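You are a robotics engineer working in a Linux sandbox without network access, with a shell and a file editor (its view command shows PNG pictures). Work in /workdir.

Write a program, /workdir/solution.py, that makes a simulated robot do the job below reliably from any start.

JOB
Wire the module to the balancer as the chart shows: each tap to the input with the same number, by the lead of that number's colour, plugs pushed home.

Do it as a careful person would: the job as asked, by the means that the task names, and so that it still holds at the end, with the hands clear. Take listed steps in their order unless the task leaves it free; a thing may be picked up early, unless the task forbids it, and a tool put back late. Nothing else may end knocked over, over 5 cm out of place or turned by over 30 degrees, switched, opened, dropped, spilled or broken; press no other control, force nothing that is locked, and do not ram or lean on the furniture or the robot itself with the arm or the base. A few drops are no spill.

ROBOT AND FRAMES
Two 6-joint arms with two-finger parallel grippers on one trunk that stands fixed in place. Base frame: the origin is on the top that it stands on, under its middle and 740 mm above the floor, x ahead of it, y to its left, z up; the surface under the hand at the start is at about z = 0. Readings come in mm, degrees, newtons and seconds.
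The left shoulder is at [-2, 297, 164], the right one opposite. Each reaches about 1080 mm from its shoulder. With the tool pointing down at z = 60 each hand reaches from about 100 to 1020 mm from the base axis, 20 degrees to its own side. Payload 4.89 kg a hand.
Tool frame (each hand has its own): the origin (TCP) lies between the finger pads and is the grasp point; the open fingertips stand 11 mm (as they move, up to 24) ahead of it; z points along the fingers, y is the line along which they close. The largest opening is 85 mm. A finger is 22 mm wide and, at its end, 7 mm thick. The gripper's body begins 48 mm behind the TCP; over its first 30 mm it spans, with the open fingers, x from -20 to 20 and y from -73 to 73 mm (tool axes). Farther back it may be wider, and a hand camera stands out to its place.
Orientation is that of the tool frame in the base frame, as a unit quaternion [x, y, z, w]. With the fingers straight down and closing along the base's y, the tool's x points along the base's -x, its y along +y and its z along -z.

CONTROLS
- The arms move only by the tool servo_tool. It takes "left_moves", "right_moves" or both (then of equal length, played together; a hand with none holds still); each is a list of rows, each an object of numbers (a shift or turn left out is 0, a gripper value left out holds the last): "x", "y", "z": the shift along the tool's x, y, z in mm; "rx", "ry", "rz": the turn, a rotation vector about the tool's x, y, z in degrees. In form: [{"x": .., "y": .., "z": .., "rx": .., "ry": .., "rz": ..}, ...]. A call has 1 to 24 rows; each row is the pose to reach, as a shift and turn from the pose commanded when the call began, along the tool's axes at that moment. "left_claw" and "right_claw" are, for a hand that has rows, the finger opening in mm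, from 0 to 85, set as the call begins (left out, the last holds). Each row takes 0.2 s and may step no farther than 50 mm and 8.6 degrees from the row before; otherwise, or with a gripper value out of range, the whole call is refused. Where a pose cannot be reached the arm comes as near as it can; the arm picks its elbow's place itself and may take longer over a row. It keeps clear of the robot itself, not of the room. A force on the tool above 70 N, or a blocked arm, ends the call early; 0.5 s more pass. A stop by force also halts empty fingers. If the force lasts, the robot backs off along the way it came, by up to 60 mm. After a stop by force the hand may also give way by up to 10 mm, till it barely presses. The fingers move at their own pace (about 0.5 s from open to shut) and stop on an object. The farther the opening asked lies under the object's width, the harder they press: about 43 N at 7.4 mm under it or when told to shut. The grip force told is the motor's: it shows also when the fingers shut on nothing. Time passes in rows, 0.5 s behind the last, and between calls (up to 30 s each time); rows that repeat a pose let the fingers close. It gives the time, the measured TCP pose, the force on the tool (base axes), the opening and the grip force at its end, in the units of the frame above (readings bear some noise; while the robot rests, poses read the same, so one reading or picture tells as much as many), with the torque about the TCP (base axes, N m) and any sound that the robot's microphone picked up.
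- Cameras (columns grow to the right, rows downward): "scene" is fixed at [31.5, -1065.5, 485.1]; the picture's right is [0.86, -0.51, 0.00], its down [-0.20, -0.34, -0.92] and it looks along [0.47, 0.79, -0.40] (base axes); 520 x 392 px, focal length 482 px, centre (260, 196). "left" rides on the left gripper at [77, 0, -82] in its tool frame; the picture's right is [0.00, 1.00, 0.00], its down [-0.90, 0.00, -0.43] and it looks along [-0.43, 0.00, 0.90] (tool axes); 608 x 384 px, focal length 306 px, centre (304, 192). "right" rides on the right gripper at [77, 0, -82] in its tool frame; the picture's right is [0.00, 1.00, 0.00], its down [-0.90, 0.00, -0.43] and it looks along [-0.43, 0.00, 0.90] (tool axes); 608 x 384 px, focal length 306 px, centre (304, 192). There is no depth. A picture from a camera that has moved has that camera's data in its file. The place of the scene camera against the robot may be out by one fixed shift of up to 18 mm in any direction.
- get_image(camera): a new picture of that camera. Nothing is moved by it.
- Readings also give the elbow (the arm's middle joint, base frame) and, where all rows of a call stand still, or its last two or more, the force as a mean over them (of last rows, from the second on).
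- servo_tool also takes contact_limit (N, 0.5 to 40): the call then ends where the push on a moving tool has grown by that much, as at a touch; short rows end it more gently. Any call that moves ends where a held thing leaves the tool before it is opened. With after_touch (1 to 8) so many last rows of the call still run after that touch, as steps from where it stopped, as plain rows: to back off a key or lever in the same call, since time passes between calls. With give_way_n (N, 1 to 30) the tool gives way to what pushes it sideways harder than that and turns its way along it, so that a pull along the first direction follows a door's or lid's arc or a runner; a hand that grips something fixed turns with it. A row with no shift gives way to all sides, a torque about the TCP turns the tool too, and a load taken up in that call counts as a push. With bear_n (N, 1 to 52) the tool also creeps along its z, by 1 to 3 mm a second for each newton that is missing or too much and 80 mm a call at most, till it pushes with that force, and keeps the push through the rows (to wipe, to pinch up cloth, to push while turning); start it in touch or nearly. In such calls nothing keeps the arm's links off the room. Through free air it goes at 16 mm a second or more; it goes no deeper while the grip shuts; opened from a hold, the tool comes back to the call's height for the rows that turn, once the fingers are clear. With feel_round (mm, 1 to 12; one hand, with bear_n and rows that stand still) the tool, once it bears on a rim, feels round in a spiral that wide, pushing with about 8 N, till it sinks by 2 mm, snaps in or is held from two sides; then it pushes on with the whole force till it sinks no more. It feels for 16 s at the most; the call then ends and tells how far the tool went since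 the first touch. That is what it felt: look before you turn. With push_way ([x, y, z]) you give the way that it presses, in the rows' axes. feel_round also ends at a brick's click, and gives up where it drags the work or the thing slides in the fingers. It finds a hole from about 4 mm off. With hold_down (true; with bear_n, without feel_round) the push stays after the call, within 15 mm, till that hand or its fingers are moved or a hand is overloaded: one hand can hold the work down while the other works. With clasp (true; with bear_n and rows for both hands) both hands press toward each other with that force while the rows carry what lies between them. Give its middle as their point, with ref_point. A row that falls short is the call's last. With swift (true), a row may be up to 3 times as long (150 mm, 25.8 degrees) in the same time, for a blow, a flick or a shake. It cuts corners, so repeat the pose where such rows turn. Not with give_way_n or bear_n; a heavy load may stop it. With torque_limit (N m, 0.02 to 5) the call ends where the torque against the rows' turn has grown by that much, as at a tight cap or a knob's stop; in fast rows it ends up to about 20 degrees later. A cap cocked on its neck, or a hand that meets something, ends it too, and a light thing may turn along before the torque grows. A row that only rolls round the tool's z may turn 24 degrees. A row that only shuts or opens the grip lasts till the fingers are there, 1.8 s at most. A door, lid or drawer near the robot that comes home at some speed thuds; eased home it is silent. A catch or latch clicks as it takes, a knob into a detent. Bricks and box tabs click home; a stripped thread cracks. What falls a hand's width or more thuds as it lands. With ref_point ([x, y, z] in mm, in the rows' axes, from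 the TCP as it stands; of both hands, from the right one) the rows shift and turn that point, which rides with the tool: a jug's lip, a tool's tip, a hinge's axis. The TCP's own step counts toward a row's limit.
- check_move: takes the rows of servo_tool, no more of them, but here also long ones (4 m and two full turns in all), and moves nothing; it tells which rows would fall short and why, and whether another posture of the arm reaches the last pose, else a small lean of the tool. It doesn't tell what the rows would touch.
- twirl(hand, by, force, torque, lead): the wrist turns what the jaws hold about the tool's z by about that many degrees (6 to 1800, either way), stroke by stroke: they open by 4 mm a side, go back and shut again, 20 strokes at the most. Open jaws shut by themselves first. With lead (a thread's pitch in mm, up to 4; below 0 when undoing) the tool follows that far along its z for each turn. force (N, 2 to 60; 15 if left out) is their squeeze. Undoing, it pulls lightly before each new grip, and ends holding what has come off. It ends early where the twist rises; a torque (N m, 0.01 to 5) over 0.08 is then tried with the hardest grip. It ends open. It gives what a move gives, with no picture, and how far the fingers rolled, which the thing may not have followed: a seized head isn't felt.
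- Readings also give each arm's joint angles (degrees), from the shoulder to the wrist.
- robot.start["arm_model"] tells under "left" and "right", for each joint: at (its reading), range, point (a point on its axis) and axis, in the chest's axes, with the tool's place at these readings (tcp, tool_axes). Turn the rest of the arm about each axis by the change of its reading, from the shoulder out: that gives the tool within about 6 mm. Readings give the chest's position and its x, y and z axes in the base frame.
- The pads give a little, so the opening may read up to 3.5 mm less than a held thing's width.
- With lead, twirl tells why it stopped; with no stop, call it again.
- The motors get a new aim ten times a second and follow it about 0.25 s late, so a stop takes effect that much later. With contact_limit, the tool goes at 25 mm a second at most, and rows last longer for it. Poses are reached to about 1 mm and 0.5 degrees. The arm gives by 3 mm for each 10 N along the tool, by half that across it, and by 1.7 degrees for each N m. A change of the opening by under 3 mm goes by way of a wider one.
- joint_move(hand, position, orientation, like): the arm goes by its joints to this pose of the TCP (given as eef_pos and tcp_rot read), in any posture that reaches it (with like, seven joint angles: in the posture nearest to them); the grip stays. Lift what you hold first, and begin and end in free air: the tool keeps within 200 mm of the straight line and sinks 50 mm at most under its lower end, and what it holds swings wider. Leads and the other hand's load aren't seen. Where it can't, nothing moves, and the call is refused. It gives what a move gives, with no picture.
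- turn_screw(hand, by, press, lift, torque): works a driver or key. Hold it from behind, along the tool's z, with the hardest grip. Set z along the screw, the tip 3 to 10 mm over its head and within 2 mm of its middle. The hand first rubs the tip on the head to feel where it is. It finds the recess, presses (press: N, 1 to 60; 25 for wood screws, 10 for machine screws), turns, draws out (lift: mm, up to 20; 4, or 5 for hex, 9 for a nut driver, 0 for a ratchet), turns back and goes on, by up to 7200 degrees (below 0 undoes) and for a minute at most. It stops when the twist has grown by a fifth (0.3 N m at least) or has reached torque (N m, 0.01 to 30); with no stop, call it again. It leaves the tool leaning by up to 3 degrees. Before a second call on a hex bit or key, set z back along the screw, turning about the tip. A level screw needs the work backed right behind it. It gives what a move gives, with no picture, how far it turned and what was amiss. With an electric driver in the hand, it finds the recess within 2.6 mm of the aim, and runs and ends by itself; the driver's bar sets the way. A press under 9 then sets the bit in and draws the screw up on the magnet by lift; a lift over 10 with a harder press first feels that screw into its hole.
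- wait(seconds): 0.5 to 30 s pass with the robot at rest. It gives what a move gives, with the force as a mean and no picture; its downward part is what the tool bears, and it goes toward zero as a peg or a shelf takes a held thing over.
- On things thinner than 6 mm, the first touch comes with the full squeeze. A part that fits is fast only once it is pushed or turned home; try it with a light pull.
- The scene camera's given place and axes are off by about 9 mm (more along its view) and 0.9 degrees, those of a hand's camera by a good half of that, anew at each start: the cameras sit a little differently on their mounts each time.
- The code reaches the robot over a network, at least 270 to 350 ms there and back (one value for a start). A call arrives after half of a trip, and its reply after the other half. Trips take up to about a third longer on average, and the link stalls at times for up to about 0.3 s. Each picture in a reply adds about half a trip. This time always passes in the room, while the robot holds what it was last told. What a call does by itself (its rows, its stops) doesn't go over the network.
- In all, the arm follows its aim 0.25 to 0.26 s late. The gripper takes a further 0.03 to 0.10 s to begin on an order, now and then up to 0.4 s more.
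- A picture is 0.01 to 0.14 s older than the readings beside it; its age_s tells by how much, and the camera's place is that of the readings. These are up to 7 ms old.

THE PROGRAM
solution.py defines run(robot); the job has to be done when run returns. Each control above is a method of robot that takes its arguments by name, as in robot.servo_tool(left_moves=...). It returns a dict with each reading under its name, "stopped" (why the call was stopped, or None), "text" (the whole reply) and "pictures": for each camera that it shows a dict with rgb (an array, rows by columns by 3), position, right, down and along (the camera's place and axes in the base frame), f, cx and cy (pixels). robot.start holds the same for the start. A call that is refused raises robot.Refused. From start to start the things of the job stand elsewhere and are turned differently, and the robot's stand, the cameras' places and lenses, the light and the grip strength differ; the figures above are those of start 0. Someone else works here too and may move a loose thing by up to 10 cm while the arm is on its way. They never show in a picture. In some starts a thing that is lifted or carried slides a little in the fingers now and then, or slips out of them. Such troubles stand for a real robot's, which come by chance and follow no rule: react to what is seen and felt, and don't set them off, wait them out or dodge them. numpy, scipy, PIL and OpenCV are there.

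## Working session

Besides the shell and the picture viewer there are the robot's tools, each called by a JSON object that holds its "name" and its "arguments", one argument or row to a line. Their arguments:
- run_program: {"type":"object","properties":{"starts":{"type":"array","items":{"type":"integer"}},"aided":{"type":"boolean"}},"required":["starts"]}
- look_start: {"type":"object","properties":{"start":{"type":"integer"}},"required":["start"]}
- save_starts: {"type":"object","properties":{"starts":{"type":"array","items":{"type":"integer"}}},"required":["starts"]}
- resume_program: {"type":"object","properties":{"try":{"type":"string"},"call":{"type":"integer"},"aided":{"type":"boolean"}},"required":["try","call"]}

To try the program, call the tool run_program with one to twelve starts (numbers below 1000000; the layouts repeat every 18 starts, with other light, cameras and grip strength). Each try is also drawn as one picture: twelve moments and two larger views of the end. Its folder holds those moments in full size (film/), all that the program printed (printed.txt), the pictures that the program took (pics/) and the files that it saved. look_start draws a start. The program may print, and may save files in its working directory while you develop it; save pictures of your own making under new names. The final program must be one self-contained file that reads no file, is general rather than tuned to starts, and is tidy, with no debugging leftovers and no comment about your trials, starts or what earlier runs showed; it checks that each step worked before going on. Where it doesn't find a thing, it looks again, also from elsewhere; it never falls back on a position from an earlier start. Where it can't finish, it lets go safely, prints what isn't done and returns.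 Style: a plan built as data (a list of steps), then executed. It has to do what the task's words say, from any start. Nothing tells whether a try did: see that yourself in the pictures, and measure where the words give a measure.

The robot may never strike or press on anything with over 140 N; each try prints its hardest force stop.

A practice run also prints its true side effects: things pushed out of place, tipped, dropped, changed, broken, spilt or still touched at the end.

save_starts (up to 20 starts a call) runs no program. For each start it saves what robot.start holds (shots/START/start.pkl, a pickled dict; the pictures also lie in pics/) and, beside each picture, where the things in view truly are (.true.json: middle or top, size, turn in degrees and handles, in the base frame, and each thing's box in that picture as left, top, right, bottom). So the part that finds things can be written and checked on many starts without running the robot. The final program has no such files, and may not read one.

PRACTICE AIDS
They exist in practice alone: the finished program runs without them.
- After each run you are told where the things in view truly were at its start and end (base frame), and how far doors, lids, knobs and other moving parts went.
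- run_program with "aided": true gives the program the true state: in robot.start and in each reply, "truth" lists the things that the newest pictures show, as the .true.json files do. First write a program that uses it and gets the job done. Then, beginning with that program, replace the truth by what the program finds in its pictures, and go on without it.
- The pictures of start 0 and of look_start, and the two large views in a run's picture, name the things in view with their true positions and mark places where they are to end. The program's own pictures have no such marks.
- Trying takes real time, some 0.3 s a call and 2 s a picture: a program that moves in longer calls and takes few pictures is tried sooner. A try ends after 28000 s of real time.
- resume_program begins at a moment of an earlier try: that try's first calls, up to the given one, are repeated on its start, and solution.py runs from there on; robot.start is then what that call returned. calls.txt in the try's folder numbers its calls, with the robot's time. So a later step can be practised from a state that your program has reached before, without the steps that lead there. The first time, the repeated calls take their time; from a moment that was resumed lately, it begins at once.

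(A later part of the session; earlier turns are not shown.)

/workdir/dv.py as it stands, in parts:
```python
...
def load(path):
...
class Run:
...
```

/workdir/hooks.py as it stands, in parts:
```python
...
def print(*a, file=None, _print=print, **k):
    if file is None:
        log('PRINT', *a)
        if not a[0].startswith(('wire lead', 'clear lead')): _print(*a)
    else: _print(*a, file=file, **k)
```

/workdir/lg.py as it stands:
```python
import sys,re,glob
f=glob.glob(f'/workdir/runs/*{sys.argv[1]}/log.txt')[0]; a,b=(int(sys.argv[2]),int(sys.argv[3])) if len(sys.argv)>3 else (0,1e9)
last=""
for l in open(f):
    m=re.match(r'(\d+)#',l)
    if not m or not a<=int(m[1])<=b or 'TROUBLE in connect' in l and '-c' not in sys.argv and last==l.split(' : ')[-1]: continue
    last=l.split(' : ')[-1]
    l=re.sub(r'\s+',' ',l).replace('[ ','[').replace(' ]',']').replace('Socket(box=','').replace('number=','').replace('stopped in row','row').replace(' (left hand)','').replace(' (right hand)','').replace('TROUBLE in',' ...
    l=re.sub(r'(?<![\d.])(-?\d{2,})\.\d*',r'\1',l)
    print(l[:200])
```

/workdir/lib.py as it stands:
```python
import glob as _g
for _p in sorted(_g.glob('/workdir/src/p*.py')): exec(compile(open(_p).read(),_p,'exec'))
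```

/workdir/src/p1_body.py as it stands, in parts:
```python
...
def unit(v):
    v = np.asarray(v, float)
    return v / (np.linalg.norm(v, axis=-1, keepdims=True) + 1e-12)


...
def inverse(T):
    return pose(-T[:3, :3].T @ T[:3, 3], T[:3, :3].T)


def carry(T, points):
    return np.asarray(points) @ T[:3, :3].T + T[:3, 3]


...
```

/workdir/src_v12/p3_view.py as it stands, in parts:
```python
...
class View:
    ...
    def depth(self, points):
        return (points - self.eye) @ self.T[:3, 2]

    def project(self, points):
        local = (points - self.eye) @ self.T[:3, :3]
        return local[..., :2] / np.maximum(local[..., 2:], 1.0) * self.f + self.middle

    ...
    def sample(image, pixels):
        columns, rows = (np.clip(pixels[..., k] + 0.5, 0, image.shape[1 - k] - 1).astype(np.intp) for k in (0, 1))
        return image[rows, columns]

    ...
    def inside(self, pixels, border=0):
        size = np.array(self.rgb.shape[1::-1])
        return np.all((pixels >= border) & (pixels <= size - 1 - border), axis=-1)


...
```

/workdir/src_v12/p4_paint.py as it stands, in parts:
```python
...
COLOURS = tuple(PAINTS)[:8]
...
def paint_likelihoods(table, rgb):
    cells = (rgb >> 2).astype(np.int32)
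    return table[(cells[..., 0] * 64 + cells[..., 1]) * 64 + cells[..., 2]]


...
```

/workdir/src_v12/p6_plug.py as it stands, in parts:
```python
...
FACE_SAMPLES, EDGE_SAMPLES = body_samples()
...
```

```bash
cd /workdir && cat src/p5_bench.py; cat dv.py
```

```text
# ---------------------------------------------------------------- the bench

CHART_WIDTH, CHART_LEAN, STRIPE_PITCH = 423.0, 30.0, 49.0
LABEL_BEHIND, LABEL_SIZE = 45.0, (23.0, 200.0)
Socket = namedtuple("Socket", "box number")
Seated = namedtuple("Seated", "colour yaw")


def on_floor(place):
    return pose([place[0], place[1], 0], turn(UP, np.degrees(place[2])))


def side_of(number):
    """The side of the bench on which a socket of this number (counted from 0) and its lead are; 1 is the left."""
    return 1 if number < 4 else -1


def hands_for(point):
    """Both hands, first the one that is better placed to work at this point."""
    return sorted(HANDS, key=lambda hand: abs(distance(point[:2], SHOULDER[:2] * [1, -SIDE[hand]]) - 470))


class Bench:
    """What stands on the bench, and the pictures that tell of it."""

    def __init__(self, rig):
        self.rig = rig
        self.rows, self.tables, self.chart, self.plugged = {}, {}, None, {}
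        unexplored = [Box(pose([450, 0, 60]), [500, 1400, 130]), Box(pose([800, 0, 120]), [300, 1000, 260])]
        rig.furnish(unexplored, unexplored, [])

    def look(self, hand, T=None):
        if T is not None:
            self.rig.travel(hand, T)
        view = self.rig.picture(hand)
        if self.tables:
            plugs = [Box(self.seated(socket, plug.yaw), [18, 17, 32], (plug.colour,)) for socket, plug in self.plugged.items()]
            interpret(view, self.things() + plugs, self.tables[hand])
        return view

    def try_looks(self, hand, poses):
        """Pictures from those of the poses that the hand can get to."""
        views = []
        for T in poses:
            try:
                views.append(self.look(hand, T))
            except Trouble:
                continue
        return views

    def sockets(self, name):
        return socket_places(self.rows[name], SOCKET_TOP[name])

    def seated(self, socket, yaw=0.0, row=None):
        """The pose of a plug that is home in this socket; its boot is turned outward by the yaw from the other box."""
        row, front = self.rows[socket.box] if row is None else row, socket.box == "balancer"
        yaw = (yaw if front == (socket.number < 4) else -yaw) + np.degrees(row[2]) + 180 * front
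        return pose(socket_places(row, SOCKET_TOP[socket.box])[socket.number] + UP * BODY[2], turn(UP, yaw) @ DOWN)

    def boot_has_room(self, socket, yaw):
        tip = carry(self.seated(socket, yaw), [24, 0, 0])
        return np.linalg.norm((self.sockets(socket.box) - tip)[:, :2], axis=1).min() > 17

    def strips(self):
        base = on_floor(self.rows["balancer"])
        return [Box(base @ pose([x, y, 12]), [42, 168, 24]) for x in (-15, 205) for y in (-280, 280)]

    def holes(self):
        return np.vstack([carry(strip.T, [[0, y, 12] for y in (-63, -21, 21, 63)]) for strip in self.strips()])

    def things(self):
        """Boxes for all that stands on the bench."""
        module, base = on_floor(self.rows["module"]), on_floor(self.rows["balancer"])
        things = [Box(module @ pose([14, 0, 50]), [102, 256, 100], ("black", "yellow", "blue", "white")),
                  Box(base @ pose([-5, 0, 27.5]), [80, 278, 55], ("white",))]
        things += self.strips() + [Box(base @ pose([2, y, 2]), [22, 22, 5], ("white", "black")) for y in (-153, 153)]
        things += [Box(base @ pose([590, 0, 30]), [90, 2000, 60], COLOURS),
                   Box(base @ pose([200, 800, 0]), [2000, 80, 2], COLOURS)]
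        if self.chart is not None:
            things += [Box(self.board() @ pose([0, 150, -20]), [CHART_WIDTH + 6, 306, 44], COLOURS),
                       Box(self.chart @ pose([110, 0, 5]), [190, CHART_WIDTH + 10, 10], COLOURS)]
        return things

    def board(self):
        """The chart's face: x to the reader's right, y up the board, from the middle of its lower edge."""
        return self.chart @ pose(axes=turn([0, 1, 0], CHART_LEAN) @ frame([-1, 0, 0], np.array([0.0, -1.0, 0.0])))

    def furnish(self):
        module, base = on_floor(self.rows["module"]), on_floor(self.rows["balancer"])
        solids = self.things() + [Box(base @ pose([200, 885, 500]), [3000, 200, 1400])]
        if self.chart is None:
            solids.append(Box(base @ pose([430, 0, 130]), [280, 600, 260]))
        wiring = [Box(base @ pose([50, 0, 0]), [200, 300, 240]), Box(module @ pose([-20, 0, 0]), [190, 290, 310])]
        wiring += [self.loops(side) for side in {side_of(socket.number) for socket in self.plugged}]
        self.rig.furnish(solids, [Box(base, [3000, 3000, 100]), Box(base @ pose([95, 0, 0]), [290, 760, 140])], wiring)

    def loops(self, side):
        """The space in which the wired leads of one side hang."""
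        return Box(on_floor(self.rows["balancer"]) @ pose([95, 115 * side, 0]), [230, 270, 250])

    def side_looks(self, side):
        x, y = self.rows["balancer"][:2]
        return [looking(np.array([x + dx, y + side * 290, 390]), lean) for dx, lean in ((70, 0), (260, 8))]

    def find_boxes(self):
        """Find both rows of sockets and calibrate the cameras on them."""
        rig, views = self.rig, []
        rig.travel("left", PARKING["left"][0])
        for eye in ([420, -20, 590], [380, -160, 520], [380, 120, 520]):
            views += self.try_looks("right", [looking(np.array(eye, float))])
            self.rows = {name: find_row(views, name) for name in SOCKET_TOP}
            if all(row is not None for row in self.rows.values()):
                break
        else:
            raise Trouble("the module and the balancer were not found")
        self.furnish()
        middle = np.append((self.rows["module"][:2] + self.rows["balancer"][:2]) / 2, 0)
        for hand in HANDS[::-1]:
            side = SIDE[hand]
            poses = [looking(middle + [0, side * 110, 290], 18, -side * 90), looking(middle + [50, 0, 390]),
                     looking(middle + [0, -side * 70, 290], 22, side * 90), looking(middle + [-90, 0, 270], 25)]
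            rig.park(OTHER[hand], poses)
            views += self.try_looks(hand, poses + self.side_looks(side))
        guesses = [{name: row + [dx, dy, 0] for name, row in self.rows.items()}
                   for dx, dy in ((0, 0), (0, -14), (0, 14), (-12, 0), (12, 0))]
        mounts, self.rows, share = max((calibrate(views, rows) for rows in guesses), key=lambda result: result[2])
        if share < 0.85:
            raise Trouble("the cameras could not be calibrated")
        rig.adopt(mounts)
        for hand in HANDS:
            rig.mat[hand] = np.median([view.mat for view in views if view.hand == hand], axis=0)
            self.tables[hand] = paint_table(rig.mat[hand])
        self.furnish()

    def row_seen(self, view, box):
        """The row of sockets as the rings in this picture place it, or None if they are not near where they were."""
        row, places = self.rows[box], rings_on_level(view, SOCKET_TOP[box])[1]
        apart = np.linalg.norm(places[:, None] - self.sockets(box), axis=2)
        near = apart.min(axis=1) < 7
        if not near.any():
            return None
        return least_squares(lambda new: np.append((socket_places(new, SOCKET_TOP[box])[apart.argmin(axis=1)[near]] - places[near]),
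                                                   20 * (new[2] - row[2])), row, loss="soft_l1", f_scale=0.4).x

    def label_seen(self, view):
        """The module's row of sockets as its yellow label in this picture places it, or None."""
        image = (view.rgb + 1.0) * MAT_PAINT / view.mat
        yellow = (image[..., 1] > 1.8 * image[..., 2]) & (image[..., 0] > 0.7) & (image[..., 0] < 1.45 * image[..., 1])
        yellow = cv2.morphologyEx(yellow.astype(np.uint8), cv2.MORPH_CLOSE, np.ones((9, 9), np.uint8))

        def best_fit(row, reach, cell):
            span = np.arange(-reach, reach + 1.0, cell)
            grid = carry(on_floor(row), np.dstack(np.meshgrid(span, span, SOCKET_TOP["module"])))
            pixels = view.project(grid + on_floor(row)[:3, 0] * LABEL_BEHIND)
            shown = (view.sample(yellow, pixels) * view.inside(pixels)).astype(np.float32)
            size = tuple(int(length / cell) | 1 for length in LABEL_SIZE)
            cover = cv2.blur(cv2.blur(shown, size, borderType=cv2.BORDER_CONSTANT), (3, 3))
            return cover.max(), *grid.reshape(-1, 3)[cover.argmax(), :2], row[2]

        row = self.rows["module"]
        for yaws, reach, cell in ((range(-36, 37, 3), 240, 3), (np.arange(-2, 2.1, 0.5), 115, 1)):
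            cover, *row = max(best_fit(np.add(row, [0, 0, np.radians(yaw)]), reach, cell) for yaw in yaws)
        return np.array(row) if cover > 0.85 else None

    def find_module_again(self):
        """Look whether the module has been moved, and take note of where it is."""
        x, y = self.rows["module"][:2]
        free = [hand for hand in hands_for([x, y]) if hand not in self.rig.loads]
        for hand, (ahead, aside, lean) in itertools.product(free, ((50, 0, 0), (40, 110, 0), (110, 190, -8))):
            for view in self.try_looks(hand, [looking(np.array([x + ahead, y + SIDE[hand] * aside, 430]), lean)]):
                row = self.label_seen(view)
                if row is not None:
                    if np.abs((row - self.rows["module"]) * [1, 1, 100]).max() > 4:
                        self.rows["module"] = row
                        self.keep_to_rings([view])
                    return

    def keep_to_rings(self, views):
        """Place the module anew by its rings.  False if the pictures show none where they were."""
        rows = [row for row in (self.row_seen(view, "module") for view in views) if row is not None]
        if rows:
            self.rows["module"] = rows[0]
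        self.furnish()
        return bool(rows)

    def follow_module(self, views):
        if not self.keep_to_rings(views):
            self.find_module_again()

    def free_places(self, views, colour, here, load, hand, shunned):
        """Bare spots on the mat, not far from here, with room round them for the hands; the best first."""
        x, y = self.rows["balancer"][:2]
        grid = np.mgrid[-140:340:4, -640:640:4, 3:4].reshape(3, 120, 320).transpose(1, 2, 0) + [x, y, 0]
        others = [k for name, k in PAINT_INDEX.items() if name != colour]
        seen = np.array([view.sees(grid) for view in views])
        covered = [view.sample(cv2.blur(view.shares[..., others].sum(axis=2, dtype=np.uint8), (3, 3)), view.project(grid)) > 150
                   for view in views]
        bare = seen.any(axis=0) & ~(seen & covered).any(axis=0)
        room = np.min([solid.gap(grid) * (1 if solid.corners()[:, 2].max() < 30 else 0.55) for solid in self.rig.solids], axis=0)
        merit = np.minimum(4 * ndimage.distance_transform_edt(bare), 45) + np.minimum(1.5 * room, 80)
        merit -= 0.06 * np.linalg.norm(grid - here, axis=2) + np.maximum(170 - np.abs(grid[..., 1] - y), 0)
        merit += sum(np.clip(1.5 * self.loops(side).gap(grid) - 30, -70, 0) for side in SIDE.values())
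        for place in shunned:
            merit -= 0.6 * np.maximum(60 - np.linalg.norm(grid - place, axis=2), 0)
        if load.anchor is not None:
            merit -= np.maximum(np.linalg.norm(grid - load.anchor, axis=2) - LEASH + 50, 0)
        for h in HANDS:
            reach = np.linalg.norm(grid[..., :2] - SHOULDER[:2] * [1, -SIDE[h]], axis=2)
            merit -= (200 if h == hand else 40) * (reach < 280) + (200 if h == hand else 10) * (reach > 780)
        for _ in range(12):
            place = grid.reshape(-1, 3)[merit.argmax()]
            merit[np.linalg.norm(grid - place, axis=2) < 45] = -np.inf
            yield place

    def chart_place(self, view):
        """The pose of the middle of the chart's lower edge, from the corners of its white margin, or None."""
        image = (view.rgb + 1.0) * MAT_PAINT / view.mat
        plain = (np.abs(image[..., 0] / image[..., 2] - 1.02) < 0.14) & (image.sum(axis=2) > 2.4)
        plain = cv2.morphologyEx(plain.astype(np.uint8), cv2.MORPH_OPEN, np.ones((13, 13), np.uint8))
        places = view.on_level(np.argwhere(plain)[:, ::-1].astype(float), 0)
        ahead = places[:, :2] - self.rows["balancer"][:2]
        places = places[(ahead[:, 0] > 255) & (np.abs(ahead[:, 1]) < 420) & view.sees(places, -3)]
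        if len(places) == 0:
            return None
        left, right = (places[np.argmin(places[:, 0] + k * places[:, 1])] for k in (-0.5, 0.5))
        if abs(distance(left, right) - CHART_WIDTH) > 14:
            return None
        return on_floor([*(left + right)[:2] / 2, np.arctan2(right[0] - left[0], left[1] - right[1])])

    def read_chart(self):
        """Find the chart and give the colours of its stripes, number 1 first."""
        x, y = self.rows["balancer"][:2]
        hand = "left" if y > 0 else "right"
        for shift, lean in (([200, 0, 480], 34), ([230, 60, 430], 34), ([230, -60, 430], 34), ([140, 0, 520], 38)):
            for view in self.try_looks(hand, [looking(np.add([x, y, 0.0], shift), lean)]):
                self.chart = self.chart_place(view)
                if self.chart is None:
                    continue
                stripes = [[[(k - 3.5) * STRIPE_PITCH, up, 0] for up in range(122, 196, 4)] for k in range(8)]
                rgb = view.sample(view.rgb, view.project(carry(self.board(), np.array(stripes))))
                likely = paint_likelihoods(self.tables[hand], rgb)[..., :8] + 1e-9
                shares = (likely / likely.sum(axis=2, keepdims=True)).mean(axis=1)
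                numbers, colours = linear_sum_assignment(-shares)
                if np.sort(shares[numbers, colours])[1] > 0.35:
                    self.furnish()
                    return [COLOURS[k] for k in colours]
        raise Trouble("the chart could not be read")

    def spots(self, views, colour, least=1):
        """Places where the pictures show a lump of this colour as thick as a plug, the surest first."""
        maps, lines = [], []
        for view in views:
            scale = view.f / max(view.eye[2] - 20, 100) * -view.T[2, 2]
            blurred = cv2.GaussianBlur(evidence(view, colour), (0, 0), 3.6 * scale)
            peaks = (blurred > 0.1) & (blurred == ndimage.maximum_filter(blurred, int(14 * scale) | 1))
            pixels = np.argwhere(peaks)[np.argsort(-blurred[peaks])[:12], ::-1].astype(float)
            maps.append(blurred)
            lines += [view.on_level(pixels[:, None], np.arange(7.0, 125, 4)[:, None])]
        points = np.concatenate(lines)
        seen = np.array([view.sees(points, 8) for view in views])
        values = np.array([view.sample(blurred, view.project(points)) for view, blurred in zip(views, maps)])
        gaps = [points[..., 2]] + [thing.gap(points) for thing in self.rig.solids]
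        resting = (np.min(gaps, axis=0) > 3) & (np.min(gaps[:7], axis=0) < 36)
        resting &= (points[..., 0] > 25) & (points[..., 0] < self.rows["balancer"][0] + 420)
        resting &= np.hypot(points[..., 0] - SHOULDER[0], np.abs(points[..., 1]) + SHOULDER[1]) > 84
        resting &= np.linalg.norm(points - MAST[0, :3], axis=-1) > MAST[0, 3] + 10
        scores = (values * seen).sum(axis=0) / (seen.sum(axis=0) + 0.4) - 0.001 * points[..., 2]
        scores[~resting | (seen.sum(axis=0) < min(len(views) - 1, least))] = -1
        found = []
        for k in np.argsort(-scores.max(axis=1)):
            point, score = points[k, scores[k].argmax()], scores[k].max()
            if score > 0.12 and all(distance(point, other) > 26 for other, _ in found):
                found.append((point, score))
        return found

    def standing_spots(self, views, colour):
        """Places where the pictures show a plug of this colour that stands in a hole of a strip."""
        found, maps = [], [cv2.blur(evidence(view, colour), (5, 5)) for view in views]
        for point in self.holes() + UP * BODY[2]:
            back = point + UP * BODY[2]
            showing = [view for view, own in zip(views, maps) if view.sees(back) and view.sample(own, view.project(back)) > -0.2]
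            if showing:
                poses = np.array([pose(point, turn(UP, yaw) @ DOWN) for yaw in range(0, 360, 20)])
                score, ideal = np.sum([Patch(view, colour, point).score(poses, 1.1) for view in showing], axis=0)
                if (score / (ideal + 100)).max() > 0.28:
                    found.append(point)
        return found

    def near_look(self, hand, point, wish, reach=185.0):
        """A picture of the point from near by; wish rates the directions of sight."""
        rig = self.rig
        leans = [np.eye(3)] + [turn(axis, by) for axis in ([1, 0, 0], [0, 1, 0]) for by in (-42, -22, 22, 42)]
        sights = [CAMERA_IN_TOOL[:3, :3] @ unit([x, y, 1]) for x in (-0.55, 0, 0.55) for y in (-0.35, 0.02)]
        axes = np.array([turn(UP, yaw) @ lean @ DOWN for yaw in range(0, 360, 45) for lean in leans])
        ways = np.concatenate([axes @ sight for sight in sights])
        poses = np.tile(np.eye(4), (len(ways), 1, 1))
        poses[:, :3, :3] = np.tile(axes, (len(sights), 1, 1))
        poses[:, :3, 3] = point - reach * ways - poses[:, :3, :3] @ CAMERA_IN_TOOL[:3, 3]
        merit = wish(ways) - 0.08 * np.abs(solve_arm(hand, poses)[0] - solve_arm(hand, rig.aim[hand])[0]).max(axis=1)
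        for offset in ([0, 0, 0], [12, 0, 0], [-12, 0, 0], [0, 12, 0], [0, -12, 0]):
            merit -= 9 * np.any([thing.hit(point + offset, -ways)[0] < reach for thing in self.things()], axis=0)
        other = rig.standing(OTHER[hand]) if OTHER[hand] in rig.loads else None
        headroom = rig.headroom(hand, poses, 85)
        usable = (rig.gap(hand, poses, 85, 20, other) > 0) & (headroom > -25) & (ways[:, 2] < -0.2)
        for k in [k for k in np.argsort(-merit - 1.5 * np.minimum(headroom, 0)) if usable[k]][:4]:
            try:
                rig.travel(hand, poses[k], 85)
                return self.look(hand)
            except Trouble:
                continue
        raise Trouble(f"the {hand} hand cannot get a look")

    def close_look(self, point, earlier):
        """A picture of the point from a side that the earlier pictures lack."""
        def wish(ways):
            slant = np.degrees(np.arccos(-ways[:, 2]))
            apart = [np.degrees(np.arccos(np.clip(ways @ unit(point - view.eye), -1, 1))) for view in earlier]
            return np.minimum(np.min(apart, axis=0), 52) - np.maximum(slant - 40, 0) if earlier else -np.abs(slant - 22)

        hand = earlier[-1].hand if earlier else hands_for(point)[0]
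        for hand, reach in itertools.product((hand, OTHER[hand]), (185.0, 240.0)):
            try:
                return self.near_look(hand, point, wish, reach)
            except Trouble:
                continue
        raise Trouble("no hand can get a close look")
from lib import *
import pickle
def load(path):
    d=pickle.load(open(path,'rb')); vs=[]
    for x in d['views']:
        v=View.__new__(View); v.__dict__.update(x); vs.append(v)
        if 'png' in x: v.rgb=cv2.imdecode(x['png'],1)
    for h in HANDS:
        m=[np.median(v.rgb[:240:4,::4],axis=(0,1)) for v in vs[:13] if v.hand==h]
        for v in vs:
            if v.hand==h and not hasattr(v,'mat'): v.mat=np.median(m,axis=0)
    d['views']=vs; return d
def sheet(ims,out,cols,sc=1,labels=None):
    ims=[cv2.resize(np.ascontiguousarray(i),None,fx=sc,fy=sc,interpolation=cv2.INTER_CUBIC if sc>1 else cv2.INTER_AREA) for i in ims]
    H=max(i.shape[0] for i in ims);W=max(i.shape[1] for i in ims)
    rows=(len(ims)+cols-1)//cols
    M=np.zeros((rows*H,cols*W,3),np.uint8)
    for k,i in enumerate(ims):
        if i.ndim==2: i=np.dstack([i]*3)
        i=i.copy()
        if labels: cv2.putText(i,str(labels[k]),(3,12),0,0.4,(255,0,255),1)
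        M[k//cols*H:k//cols*H+i.shape[0],k%cols*W:k%cols*W+i.shape[1]]=i
    cv2.imwrite(out,M[...,::-1])
def ortho(v,x0,x1,y0,y1,z,res=1.0,grid=50):
    xs=np.arange(x1,x0,-res); ys=np.arange(y1,y0,-res)
    X,Y=np.meshgrid(xs,ys,indexing='ij')
    p=v.project(np.dstack([X,Y,np.full_like(X,z)])).astype(np.float32)
    im=cv2.remap(v.rgb,p[...,0],p[...,1],cv2.INTER_CUBIC)
    if grid:
        for x in range(int(np.ceil(x0/grid))*grid,int(x1),grid):
            r=int((x1-x)/res); im[min(r,len(xs)-1),::4]=(255,0,0); cv2.putText(im,str(x),(0,r),0,0.35,(255,255,0),1)
        for y in range(int(np.ceil(y0/grid))*grid,int(y1),grid):
            c=int((y1-y)/res); im[::4,min(c,len(ys)-1)]=(255,0,0); cv2.putText(im,str(y),(c,im.shape[0]-3),0,0.35,(255,255,0),1)
    return im
def draw_box(im,v,b,col=(255,0,255),sc=1):
    c=b.corners()
    for i in range(8):
        for j in range(i+1,8):
            if bin(i^j).count('1')==1:
                P=c[i]+np.linspace(0,1,12)[:,None]*(c[j]-c[i]); P=P[v.depth(P)>20]
                if len(P)>1: cv2.polylines(im,[np.round(((v.project(P)+.5)*sc-.5)*16).astype(np.int32)],False,col,1,cv2.LINE_AA,4)
import json,glob
def truth(s):
    out=[]
    for f in sorted(glob.glob(f'/workdir/shots/{s%18}/pics/*.true.json')):
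        t=json.load(open(f)); t=t if isinstance(t,list) else t['things']
        for x in t:
            if 'plug' in x['name'] and not any(distance(x['centre'],o['centre'])<3 for o in out): out.append(x)
    return out
def scatter(sets,xr,yr,size=600,step=(.1,.1)):
    im=np.full((size,size,3),235,np.uint8)
    fx=lambda x:((x-xr[0])/(xr[1]-xr[0])*(size-1)); fy=lambda y:((yr[1]-y)/(yr[1]-yr[0])*(size-1))
    for x in np.arange(np.ceil(xr[0]/step[0])*step[0],xr[1],step[0]): im[:,int(fx(x))]=200; cv2.putText(im,f'{x:.2g}' if abs(x)>1e-6 else '0',(int(fx(x)),size-3),0,.35,(0,0,0))
    for y in np.arange(np.ceil(yr[0]/step[1])*step[1],yr[1],step[1]): im[int(fy(y))]=200; cv2.putText(im,f'{y:.2g}' if abs(y)>1e-6 else '0',(0,int(fy(y))),0,.35,(0,0,0))
    for x,y,c in sets:
        X=np.clip(fx(x),0,size-2).astype(int);Y=np.clip(fy(y),0,size-2).astype(int)
        for a in (0,1):
            for b in (0,1): im[Y+a,X+b]=c
    return im
PAINT=dict(black=(0,0,0),brown=(120,70,30),red=(230,0,0),orange=(255,130,0),yellow=(220,220,0),green=(0,170,0),blue=(0,0,255),white=(255,0,255),gold=(0,230,230),mat=(130,160,190),teal=(0,110,110),grey=(140,140,140))

def bare_rig():
    rig=Rig.__new__(Rig); rig.solids,rig.loose,rig.aside,rig.loads,rig.mat=[],[],{},{},{}; rig.random=np.random.default_rng(0)
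    rig.at={h:PARKING[h][0] for h in HANDS}; rig.aim=dict(rig.at); rig.opening={h:85 for h in HANDS}; return rig
def bench_of(d):
    b=Bench(bare_rig()); b.rows=d['rows']; b.chart=d.get('chart'); b.furnish(); V=d['views']
    for h in HANDS:
        b.tables[h]=paint_table(np.median(np.vstack([v.rgb[:240:4,::4].reshape(-1,3) for v in V[:13] if v.hand==h]),axis=0))
    b.see=lambda vs:[(interpret(v,b.things(),b.tables[v.hand]),v)[1] for v in vs]
    v=b.see([v for v in V if v.tag=='chart'][:1])
    if v and b.chart is None:
        b.try_looks=lambda h,P:v
        try: b.order=b.read_chart()
        except Trouble as t: b.order=t
    return b
def groups(d):
    G={}
    for v in d['views']:
        if isinstance(v.tag,tuple): G.setdefault(v.tag[:2],[]).append(v)
    return G
def crop(v,im,P,mm=45,size=180):
    c=v.project(P); s=size/(2*mm*v.f/v.depth(P)); M=np.array([[s,0,size/2-s*c[0]],[0,s,size/2-s*c[1]]])
    return cv2.warpAffine(im,M,(size,size),flags=cv2.INTER_CUBIC),M
def show(v):
    pal=np.array([PAINT[k] for k in PAINTS]+[(200,200,200)],float)
    return np.clip(v.shares/255.@pal+(1-v.shares.sum(2,keepdims=True)/255.)*255,0,255).astype(np.uint8)
np.set_printoptions(precision=2,suppress=True,linewidth=200)

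def from_png(f,hand):
    j=json.load(open(f[:-3]+'json')); j['rgb']=cv2.imread(f)[...,::-1].copy()
    class R: at={h:np.eye(4) for h in HANDS}; opening={h:0 for h in HANDS}; mount={h:(np.eye(4),np.zeros(3)) for h in HANDS}; mat={}
    return View(hand,j,R)
def draw_plug(v,T,P=None,mm=40,size=150,im=None):
    im,M=crop(v,v.rgb if im is None else im,T[:3,3] if P is None else P,mm,size); im=im.copy()
    px=lambda Q:np.round((v.project(carry(T,np.array(Q,float)))@M[:,:2].T+M[:,2])*16).astype(np.int32)
    c=Box(np.eye(4),2*BODY).corners(); eye=carry(inverse(T),v.eye); hid=int(np.argmin(c@np.sign(eye)))
    for i in range(8):
        for j in range(i+1,8):
            if bin(i^j).count('1')==1 and hid not in(i,j): cv2.polylines(im,[px([c[i],c[j]])],False,(255,0,255),1,cv2.LINE_AA,4)
    cv2.polylines(im,[px([[0,0,16],[0,0,34]])],False,(0,255,255),1,cv2.LINE_AA,4); cv2.polylines(im,[px([[7.5,0,8],[20,0,8]])],False,(0,255,0),1,cv2.LINE_AA,4)
    return im

class Run:
        import os
        s.path=path if os.path.exists(path) else glob.glob(f'/workdir/runs/*{path}')[0]; d=pickle.load(open(s.path+'/bench.pkl','rb')); s.d=d
        rig=bare_rig(); rig.mat=d['mat']; rig.mount=d['mounts']; s.rig=rig
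        b=s.b=Bench(rig); b.rows=d['rows']; b.chart=d['chart']; b.furnish(); b.tables={h:paint_table(m) for h,m in d['mat'].items()}
        s.fits=[]
        if os.path.exists(s.path+'/fits.pkl'):
          with open(s.path+'/fits.pkl','rb') as f:
            while True:
                try: s.fits.append(pickle.load(f))
                except EOFError: break
    def view(s,n,see=True):
        x=pickle.load(open(f'{s.path}/view{n:03d}.pkl','rb')); v=View.__new__(View); v.__dict__.update(x); v.rgb=cv2.imdecode(x['png'],1); v.n=n
        v.correct(*s.rig.mount[v.hand]); v.mat=s.rig.mat[v.hand]
        if 'rows' in x and x['rows']: s.b.rows=x['rows']
        if see: interpret(v,s.b.things(),s.b.tables[v.hand])
        return v
```

```bash
cd /workdir && cat > t61.py <<'E'
import sys
from dv import *
def paint_shares(b, views, T):
    total = np.full(8, 1e-3); n = 0
    for view in views:
        eye = carry(inverse(T), view.eye)
        points = carry(T, FACE_SAMPLES[:, :3] * np.sign(eye) * np.where(np.eye(3)[FACE_SAMPLES[:, 3].astype(int)] > 0, 1, 0.85))
        pixels = view.project(points)
        weights = FACE_SAMPLES[:, 4] * np.abs(unit(eye))[FACE_SAMPLES[:, 3].astype(int)]
        weights = weights * view.inside(pixels) * (view.depth(points) < view.sample(view.known_depth, pixels) + 3)
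        likely = paint_likelihoods(b.tables[view.hand], view.sample(cv2.GaussianBlur(view.rgb, (0, 0), 0.6), pixels))[:, :8]
        total += weights @ (likely / (likely.sum(axis=1, keepdims=True) + 2e-8)); n += weights.sum()
    return total / (n + 1), n
out = []
for name in sys.argv[1:]:
    r = Run(name); cache = {}
    for f in r.fits:
        if f['q'] < 0.1: continue
        vs = [cache.get(n) or cache.setdefault(n, r.view(n)) for n in f['views']]
        s, n = paint_shares(r.b, vs, f['T']); k = COLOURS.index(f['colour']); o = s.copy(); o[k] = -1
        out.append(dict(run=name, what=f['what'], kind=f.get('kind'), colour=f['colour'], q=f['q'], own=s[k], rival=o.max(), who=COLOURS[o.argmax()], n=n, views=f['views'], T=f['T']))
        if len(cache) > 12: cache = {n: cache[n] for n in f['views']}
pickle.dump(out, open(f'v/col_{sys.argv[1]}.pkl', 'wb'))
E
(python3 t61.py 035_start74 035_start75 035_start77 035_start80 035_start81 & python3 t61.py 035_start82 035_start83 035_start84 035_start85 035_start87 035_start89; wait) ; cat > t62.py <<'E'
import pickle,glob,numpy as np
O=[o for f in glob.glob('v/col_*.pkl') for o in pickle.load(open(f,'rb'))]
print(len(O))
for what,kind in (('fit',None),('held','pin'),('held','top')):
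    print(what,kind)
    for c in ('black','brown','red','orange','yellow','green','blue','white'):
        X=[o for o in O if o['what']==what and o['kind']==kind and o['colour']==c and o['q']>(0.5 if what=='fit' else 0.1)]
        d=np.array([o['own']-o['rival'] for o in X]); print(' ',c,len(X),np.percentile(d,[0,5,25,50]).round(2), 'own',np.percentile([o['own'] for o in X],[0,5,50]).round(2))
for o in O:
    if o['own']-o['rival']<0.1 and (o['q']>0.4 or o['what']=='held' or o['T'][2,2]<-0.95): print(o['run'],o['what'],o['kind'],o['colour'],round(o['q'],2),round(o['own'],2),o['who'],round(o['rival'],2),int(o['n']),o['views'],o['T'][:3,3].round())
E
python3 t62.py
```

```text
886
fit None
  black 59 [0.45 0.58 0.91 0.95] own [0.69 0.75 0.96]
  brown 48 [0.28 0.49 0.56 0.65] own [0.55 0.69 0.79]
  red 86 [0.51 0.63 0.83 0.87] own [0.69 0.75 0.91]
  orange 58 [0.27 0.4  0.61 0.73] own [0.59 0.65 0.83]
  yellow 52 [0.48 0.61 0.8  0.86] own [0.59 0.71 0.88]
  green 74 [0.34 0.75 0.88 0.91] own [0.59 0.85 0.94]
  blue 41 [0.88 0.89 0.94 0.95] own [0.92 0.94 0.97]
  white 65 [0.32 0.44 0.58 0.72] own [0.59 0.65 0.85]
held pin
  black 12 [0.88 0.9  0.95 0.97] own [0.93 0.94 0.98]
  brown 21 [0.51 0.51 0.75 0.83] own [0.74 0.74 0.89]
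  red 23 [0.7  0.81 0.91 0.93] own [0.82 0.9  0.95]
  orange 21 [0.35 0.43 0.58 0.64] own [0.56 0.67 0.78]
  yellow 13 [0.43 0.44 0.46 0.64] own [0.46 0.46 0.65]
  green 28 [0.86 0.89 0.93 0.95] own [0.93 0.93 0.96]
  blue 18 [0.89 0.92 0.96 0.97] own [0.91 0.95 0.98]
  white 15 [0.63 0.67 0.91 0.93] own [0.81 0.83 0.95]
held top
  black 23 [0.69 0.72 0.84 0.88] own [0.69 0.73 0.88]
  brown 24 [-0.39 -0.28  0.04  0.5 ] own [0.25 0.27 0.71]
  red 32 [0.19 0.25 0.54 0.74] own [0.37 0.48 0.8 ]
  orange 26 [-0.09 -0.02  0.36  0.5 ] own [0.29 0.33 0.63]
  yellow 29 [-0.31  0.05  0.2   0.35] own [0.05 0.2  0.52]
  green 29 [-0.04  0.06  0.32  0.51] own [0.31 0.37 0.71]
  blue 27 [0.21 0.25 0.49 0.64] own [0.42 0.44 0.73]
  white 24 [-0.97 -0.92 -0.6  -0.46] own [0.01 0.03 0.23]
035_start82 held top white 0.16 0.21 black 0.75 424 [205, 206] [ 316. -157.  137.]
035_start82 held top white 0.27 0.17 black 0.71 417 [230, 231] [ 377. -149.  180.]
035_start83 held top white 0.37 0.19 black 0.77 526 [177, 178] [ 315. -110.  135.]
035_start83 held top white 0.35 0.19 black 0.64 397 [188, 189] [403. -89. 181.]
035_start84 held top brown 0.54 0.29 black 0.55 479 [89, 90] [316. 276. 137.]
035_start84 held top orange 0.43 0.29 brown 0.38 480 [164, 165] [314. 212. 133.]
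035_start84 held top white 0.51 0.06 black 0.9 476 [197, 198] [314.  93. 139.]
035_start84 held top white 0.47 0.13 black 0.81 442 [210, 211] [316.  95. 137.]
035_start84 held top white 0.54 0.2 black 0.66 494 [226, 227] [428.  68. 182.]
035_start85 held top brown 0.38 0.5 black 0.42 424 [121, 122] [315.  80. 139.]
035_start85 held top orange 0.59 0.45 brown 0.35 422 [163, 164] [314.  15. 137.]
035_start85 held top white 0.39 0.07 black 0.91 492 [172, 173] [ 314. -108.  135.]
035_start85 held top white 0.29 0.05 black 0.87 426 [190, 191] [ 412. -102.  183.]
035_start85 fit None green 0.21 0.0 blue 0.57 347 [216, 217, 218] [ 236. -254.   50.]
035_start85 held top green 0.29 0.31 black 0.35 412 [254, 255] [314. -48. 137.]
035_start85 held top yellow 0.23 0.05 brown 0.36 410 [330, 331] [314. -20. 137.]
035_start85 held top white 0.4 0.02 black 0.96 476 [343, 344] [ 313. -106.  136.]
035_start87 held top brown 0.63 0.27 black 0.65 479 [121, 122] [316.  78. 136.]
035_start87 held top white 0.42 0.25 black 0.69 450 [261, 262] [ 314. -109.  137.]
035_start89 held top brown 0.42 0.4 black 0.49 500 [123, 124] [349.  -5. 181.]
035_start89 held top yellow 0.47 0.23 brown 0.23 410 [339, 340] [267. -67. 137.]
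035_start74 fit None brown 0.42 0.43 black 0.34 1483 [130, 131, 132] [357.  34.   8.]
035_start74 fit None brown 0.45 0.44 black 0.35 2041 [130, 131, 132, 133] [357.  34.   7.]
035_start74 fit None brown 0.45 0.44 black 0.35 2608 [130, 131, 132, 133, 134] [357.  34.   8.]
035_start74 held top white 0.48 0.52 black 0.43 672 [275, 276] [ 420. -316.  183.]
035_start75 fit None brown 0.24 0.3 orange 0.69 1355 [117, 118, 119] [259. 258.  40.]
035_start75 held top brown 0.3 0.25 orange 0.48 537 [120, 121] [316.  74. 138.]
035_start75 held top orange 0.4 0.29 brown 0.35 409 [189, 190] [315.  14. 138.]
035_start75 held top white 0.6 0.25 black 0.73 852 [288, 289] [ 419. -110.  182.]
035_start75 held top white 0.25 0.01 black 0.98 407 [297, 298] [ 315. -109.  138.]
035_start75 held top green 0.45 0.33 black 0.3 470 [386, 387] [314. -48. 137.]
035_start77 held top white 0.66 0.51 black 0.43 423 [382, 383] [379. -75. 187.]
035_start77 held top white 0.45 0.38 black 0.58 418 [385, 386] [379. -79. 180.]
035_start77 held top white 0.38 0.22 black 0.75 423 [388, 389] [379. -81. 179.]
035_start80 held top brown 0.61 0.34 black 0.62 487 [118, 119] [314.  76. 136.]
035_start80 held top white 0.53 0.41 black 0.45 420 [277, 278] [410. -89. 182.]
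035_start80 held top white 0.48 0.28 black 0.68 552 [286, 287] [ 317. -109.  137.]
035_start81 held top brown 0.52 0.35 black 0.61 465 [172, 173] [404.  -6. 178.]
035_start81 fit None orange 0.4 0.46 brown 0.4 1718 [217, 218, 219] [377.  76.   8.]
035_start81 held top white 0.14 0.46 black 0.45 424 [276, 277] [ 317. -209.  138.]
```

```bash
cd /workdir && for s in 80 81 84 87 83 85 89; do echo "== $s"; python3 lg.py 035_start$s | grep -E " free |work_free|comes up True|press .*(HIGH|MISS)|make_room|pushed [1-9]|cpu" | cut -c1-70 | paste -sd'|' | sed 's/work_free[^|]*|//g'; done; grep -n "fit white" runs/035_start77/log.txt | cut -c1-70
```

```text
== 80
64#43 free black tug 0 |79#49 98#60 free black tug 1 |127#69 146#81 free black tug 2 |166#90 183#101 free black tug 3 |201#109 211#111 comes up True w 12 |3556#1629 cpu 384 MB 249 
== 81
141#89 free blue tug 0 |156#96 167#98 comes up True w 49 |675#342 free brown tug 0 |695#349 comes up True w 33 |1148#552 free brown tug 1 |1173#561 comes up True w 50 |3077#1410 pushed 2.72 snap 0 F 4.9 boot -130 winding -63 view 333 |3119#1430 pushed 2.39 snap 1 F 6.4 boot -130 winding -63 view 336 |3665#1694 cpu 339 MB 263 
== 84
189#111 free green tug 0 |217#122 228#124 comes up True w 50 |1790#804 pushed 3.2 snap 0 F 3.4 boot 133 winding -40 view 186 |1824#820 pushed 3.09 snap 0 F 5.2 boot 133 winding -40 view 189 |3092#1404 cpu 251 MB 253 
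== 87
98#61 free red tug 0 |118#69 145#82 free red tug 1 |173#89 197#102 free red tug 2 |227#112 257#128 free red tug 3 |288#140 316#154 free red tug 4 |346#165 356#167 comes up True w 49 |389#183 free red tug 5 |418#193 429#195 comes up True w 49 |3546#1660 cpu 345 MB 254 
== 83
2629#1219 pushed 3.36 snap 0 F -0.9 boot -125 winding 47 view 282 |2818#1320 press module, 4) 2.17 HIGH |2911#1373 pushed 1.93 snap 1 F 7.2 boot -125 winding 48 view 292 |2946#1389 pushed 2.57 snap 0 F 2.9 boot -125 winding 48 view 295 |3157#1498 cpu 248 MB 256 
== 85
2691#1248 pushed 3.31 snap 0 F 1.9 boot 126 winding -114 view 291 |2724#1264 pushed 3.2 snap 0 F 3.6 boot 126 winding -114 view 294 |2761#1282 pushed 3.13 snap 0 F 2.8 boot 56 winding -183 view 297 |2796#1299 pushed 3.09 snap 0 F 3.8 boot -13 winding -253 view 300 |3213#1496 press balancer, 7) -11 MISSING |3568#1686 cpu 350 MB 265 
== 89
158#105 free white tug 0 |178#115 188#117 comes up True w 50 |1078#541 pushed 1.0 snap 1 F -9.5 boot 131 winding 28 view |3076#1538 press balancer, 3) -12 MISSING |3476#1753 cpu 245 MB 257 
23:206#115   fit white [40, 41, 42] [ 176.8 -263.2   11.6] q 0.65 lead
32:254#137   fit white [43, 44, 45] [ 177.4 -262.1   12.6] q 0.69 lead
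41:305#159   fit white [46, 47, 48] [ 176.9 -261.9   12.7] q 0.6 lead 
42:317#163   fit white [46, 47, 48, 49] [ 176.9 -261.9   12.9] q 0.65 
48:363#183   fit white [50, 51, 52] [ 176.7 -261.6   12.8] q 0.6 lead 
49:375#187   fit white [50, 51, 52, 53] [ 176.8 -261.6   12.6] q 0.66 
58:430#210   fit white [54, 55, 56] [ 176.8 -262.2   12.1] q 0.84 lead
67:487#237   fit white [57, 58, 59] [ 177.1 -262.    12.5] q 0.59 lead
77:525#253   fit white [60, 61, 62] [ 176.8 -262.4   12.7] q 0.69 lead
87:568#273   fit white [63, 64, 65] [ 176.6 -261.8   12.7] q 0.55 lead
97:603#287   fit white [66, 67, 68] [ 176.6 -262.    12.8] q 0.7 lead 
100:620#293   fit white [66, 67, 68, 69] [ 176.8 -261.9   12.7] q 0.68
110:662#313   fit white [70, 71, 72] [ 176.8 -262.1   12.6] q 0.68 lea
111:665#315   fit white [70, 71, 72, 73] [ 176.7 -262.1   12.6] q 0.72
112:669#317   fit white [70, 71, 72, 73, 74] [ 177.  -262.3   12.3] q 
594:3321#1540   fit white [336, 337, 338] [ 176.8 -261.9   12.8] q 0.7
604:3386#1567   fit white [339, 340, 341] [ 176.5 -262.1   12.9] q 0.7
614:3456#1595   fit white [342, 343, 344] [ 176.1 -261.6   14.9] q 0.7
624:3517#1621   fit white [345, 346, 347] [ 176.3 -262.3   14.4] q 0.8
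635:3579#1645   fit white [348, 349, 350] [ 176.  -262.9   14.9] q 0.7
645:3644#1674   fit white [351, 352, 353] [ 175.7 -263.4   15.4] q 0.8
655:3701#1700   fit white [354, 355, 356] [ 175.6 -263.1   20. ] q 0.8
665:3782#1732   fit white [357, 358, 359] [ 174.6 -269.4   24.9] q 0.6
675:3833#1753   fit white [360, 361, 362] [ 206.4 -275.6   39.1] q 0.6
676:3839#1756   fit white [360, 361, 362, 363] [ 207.4 -275.8   40.5] 
677:3842#1758   fit white [360, 361, 362, 363, 364] [ 206.6 -275.6   3
679:3879#1773   fit white [367, 368, 369] [ 206.6 -275.3   40.2] q 0.4
680:3883#1775   fit white [367, 368, 369, 370] [ 206.8 -275.3   40. ] 
682:3888#1778   fit white [367, 368, 369, 370, 371] [ 206.6 -275.4   3
695:3957#1805   fit white [372, 373, 374] [ 214.6 -274.7   39.9] q 0.5
696:3974#1809   fit white [372, 373, 374, 375] [ 215.  -274.7   40.4] 
697:3977#1811   fit white [372, 373, 374, 375, 376] [ 214.9 -274.7   4
699:3997#1823   fit white [379, 380, 381] [ 430.  -250.5   39.5] q 0.2
728:4163#1899   fit white [393, 394, 395] [ 211.4 -270.2   42. ] q 0.5
729:4168#1901   fit white [393, 394, 395, 396] [ 211.1 -270.4   41.4] 
747:4240#1930   fit white [397, 398, 399] [ 196.2 -283.7   38.8] q 0.5
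748:4243#1932   fit white [397, 398, 399, 400] [ 196.2 -283.6   39.2] 
749:4247#1934   fit white [397, 398, 399, 400, 401] [ 196.  -283.6   3
```

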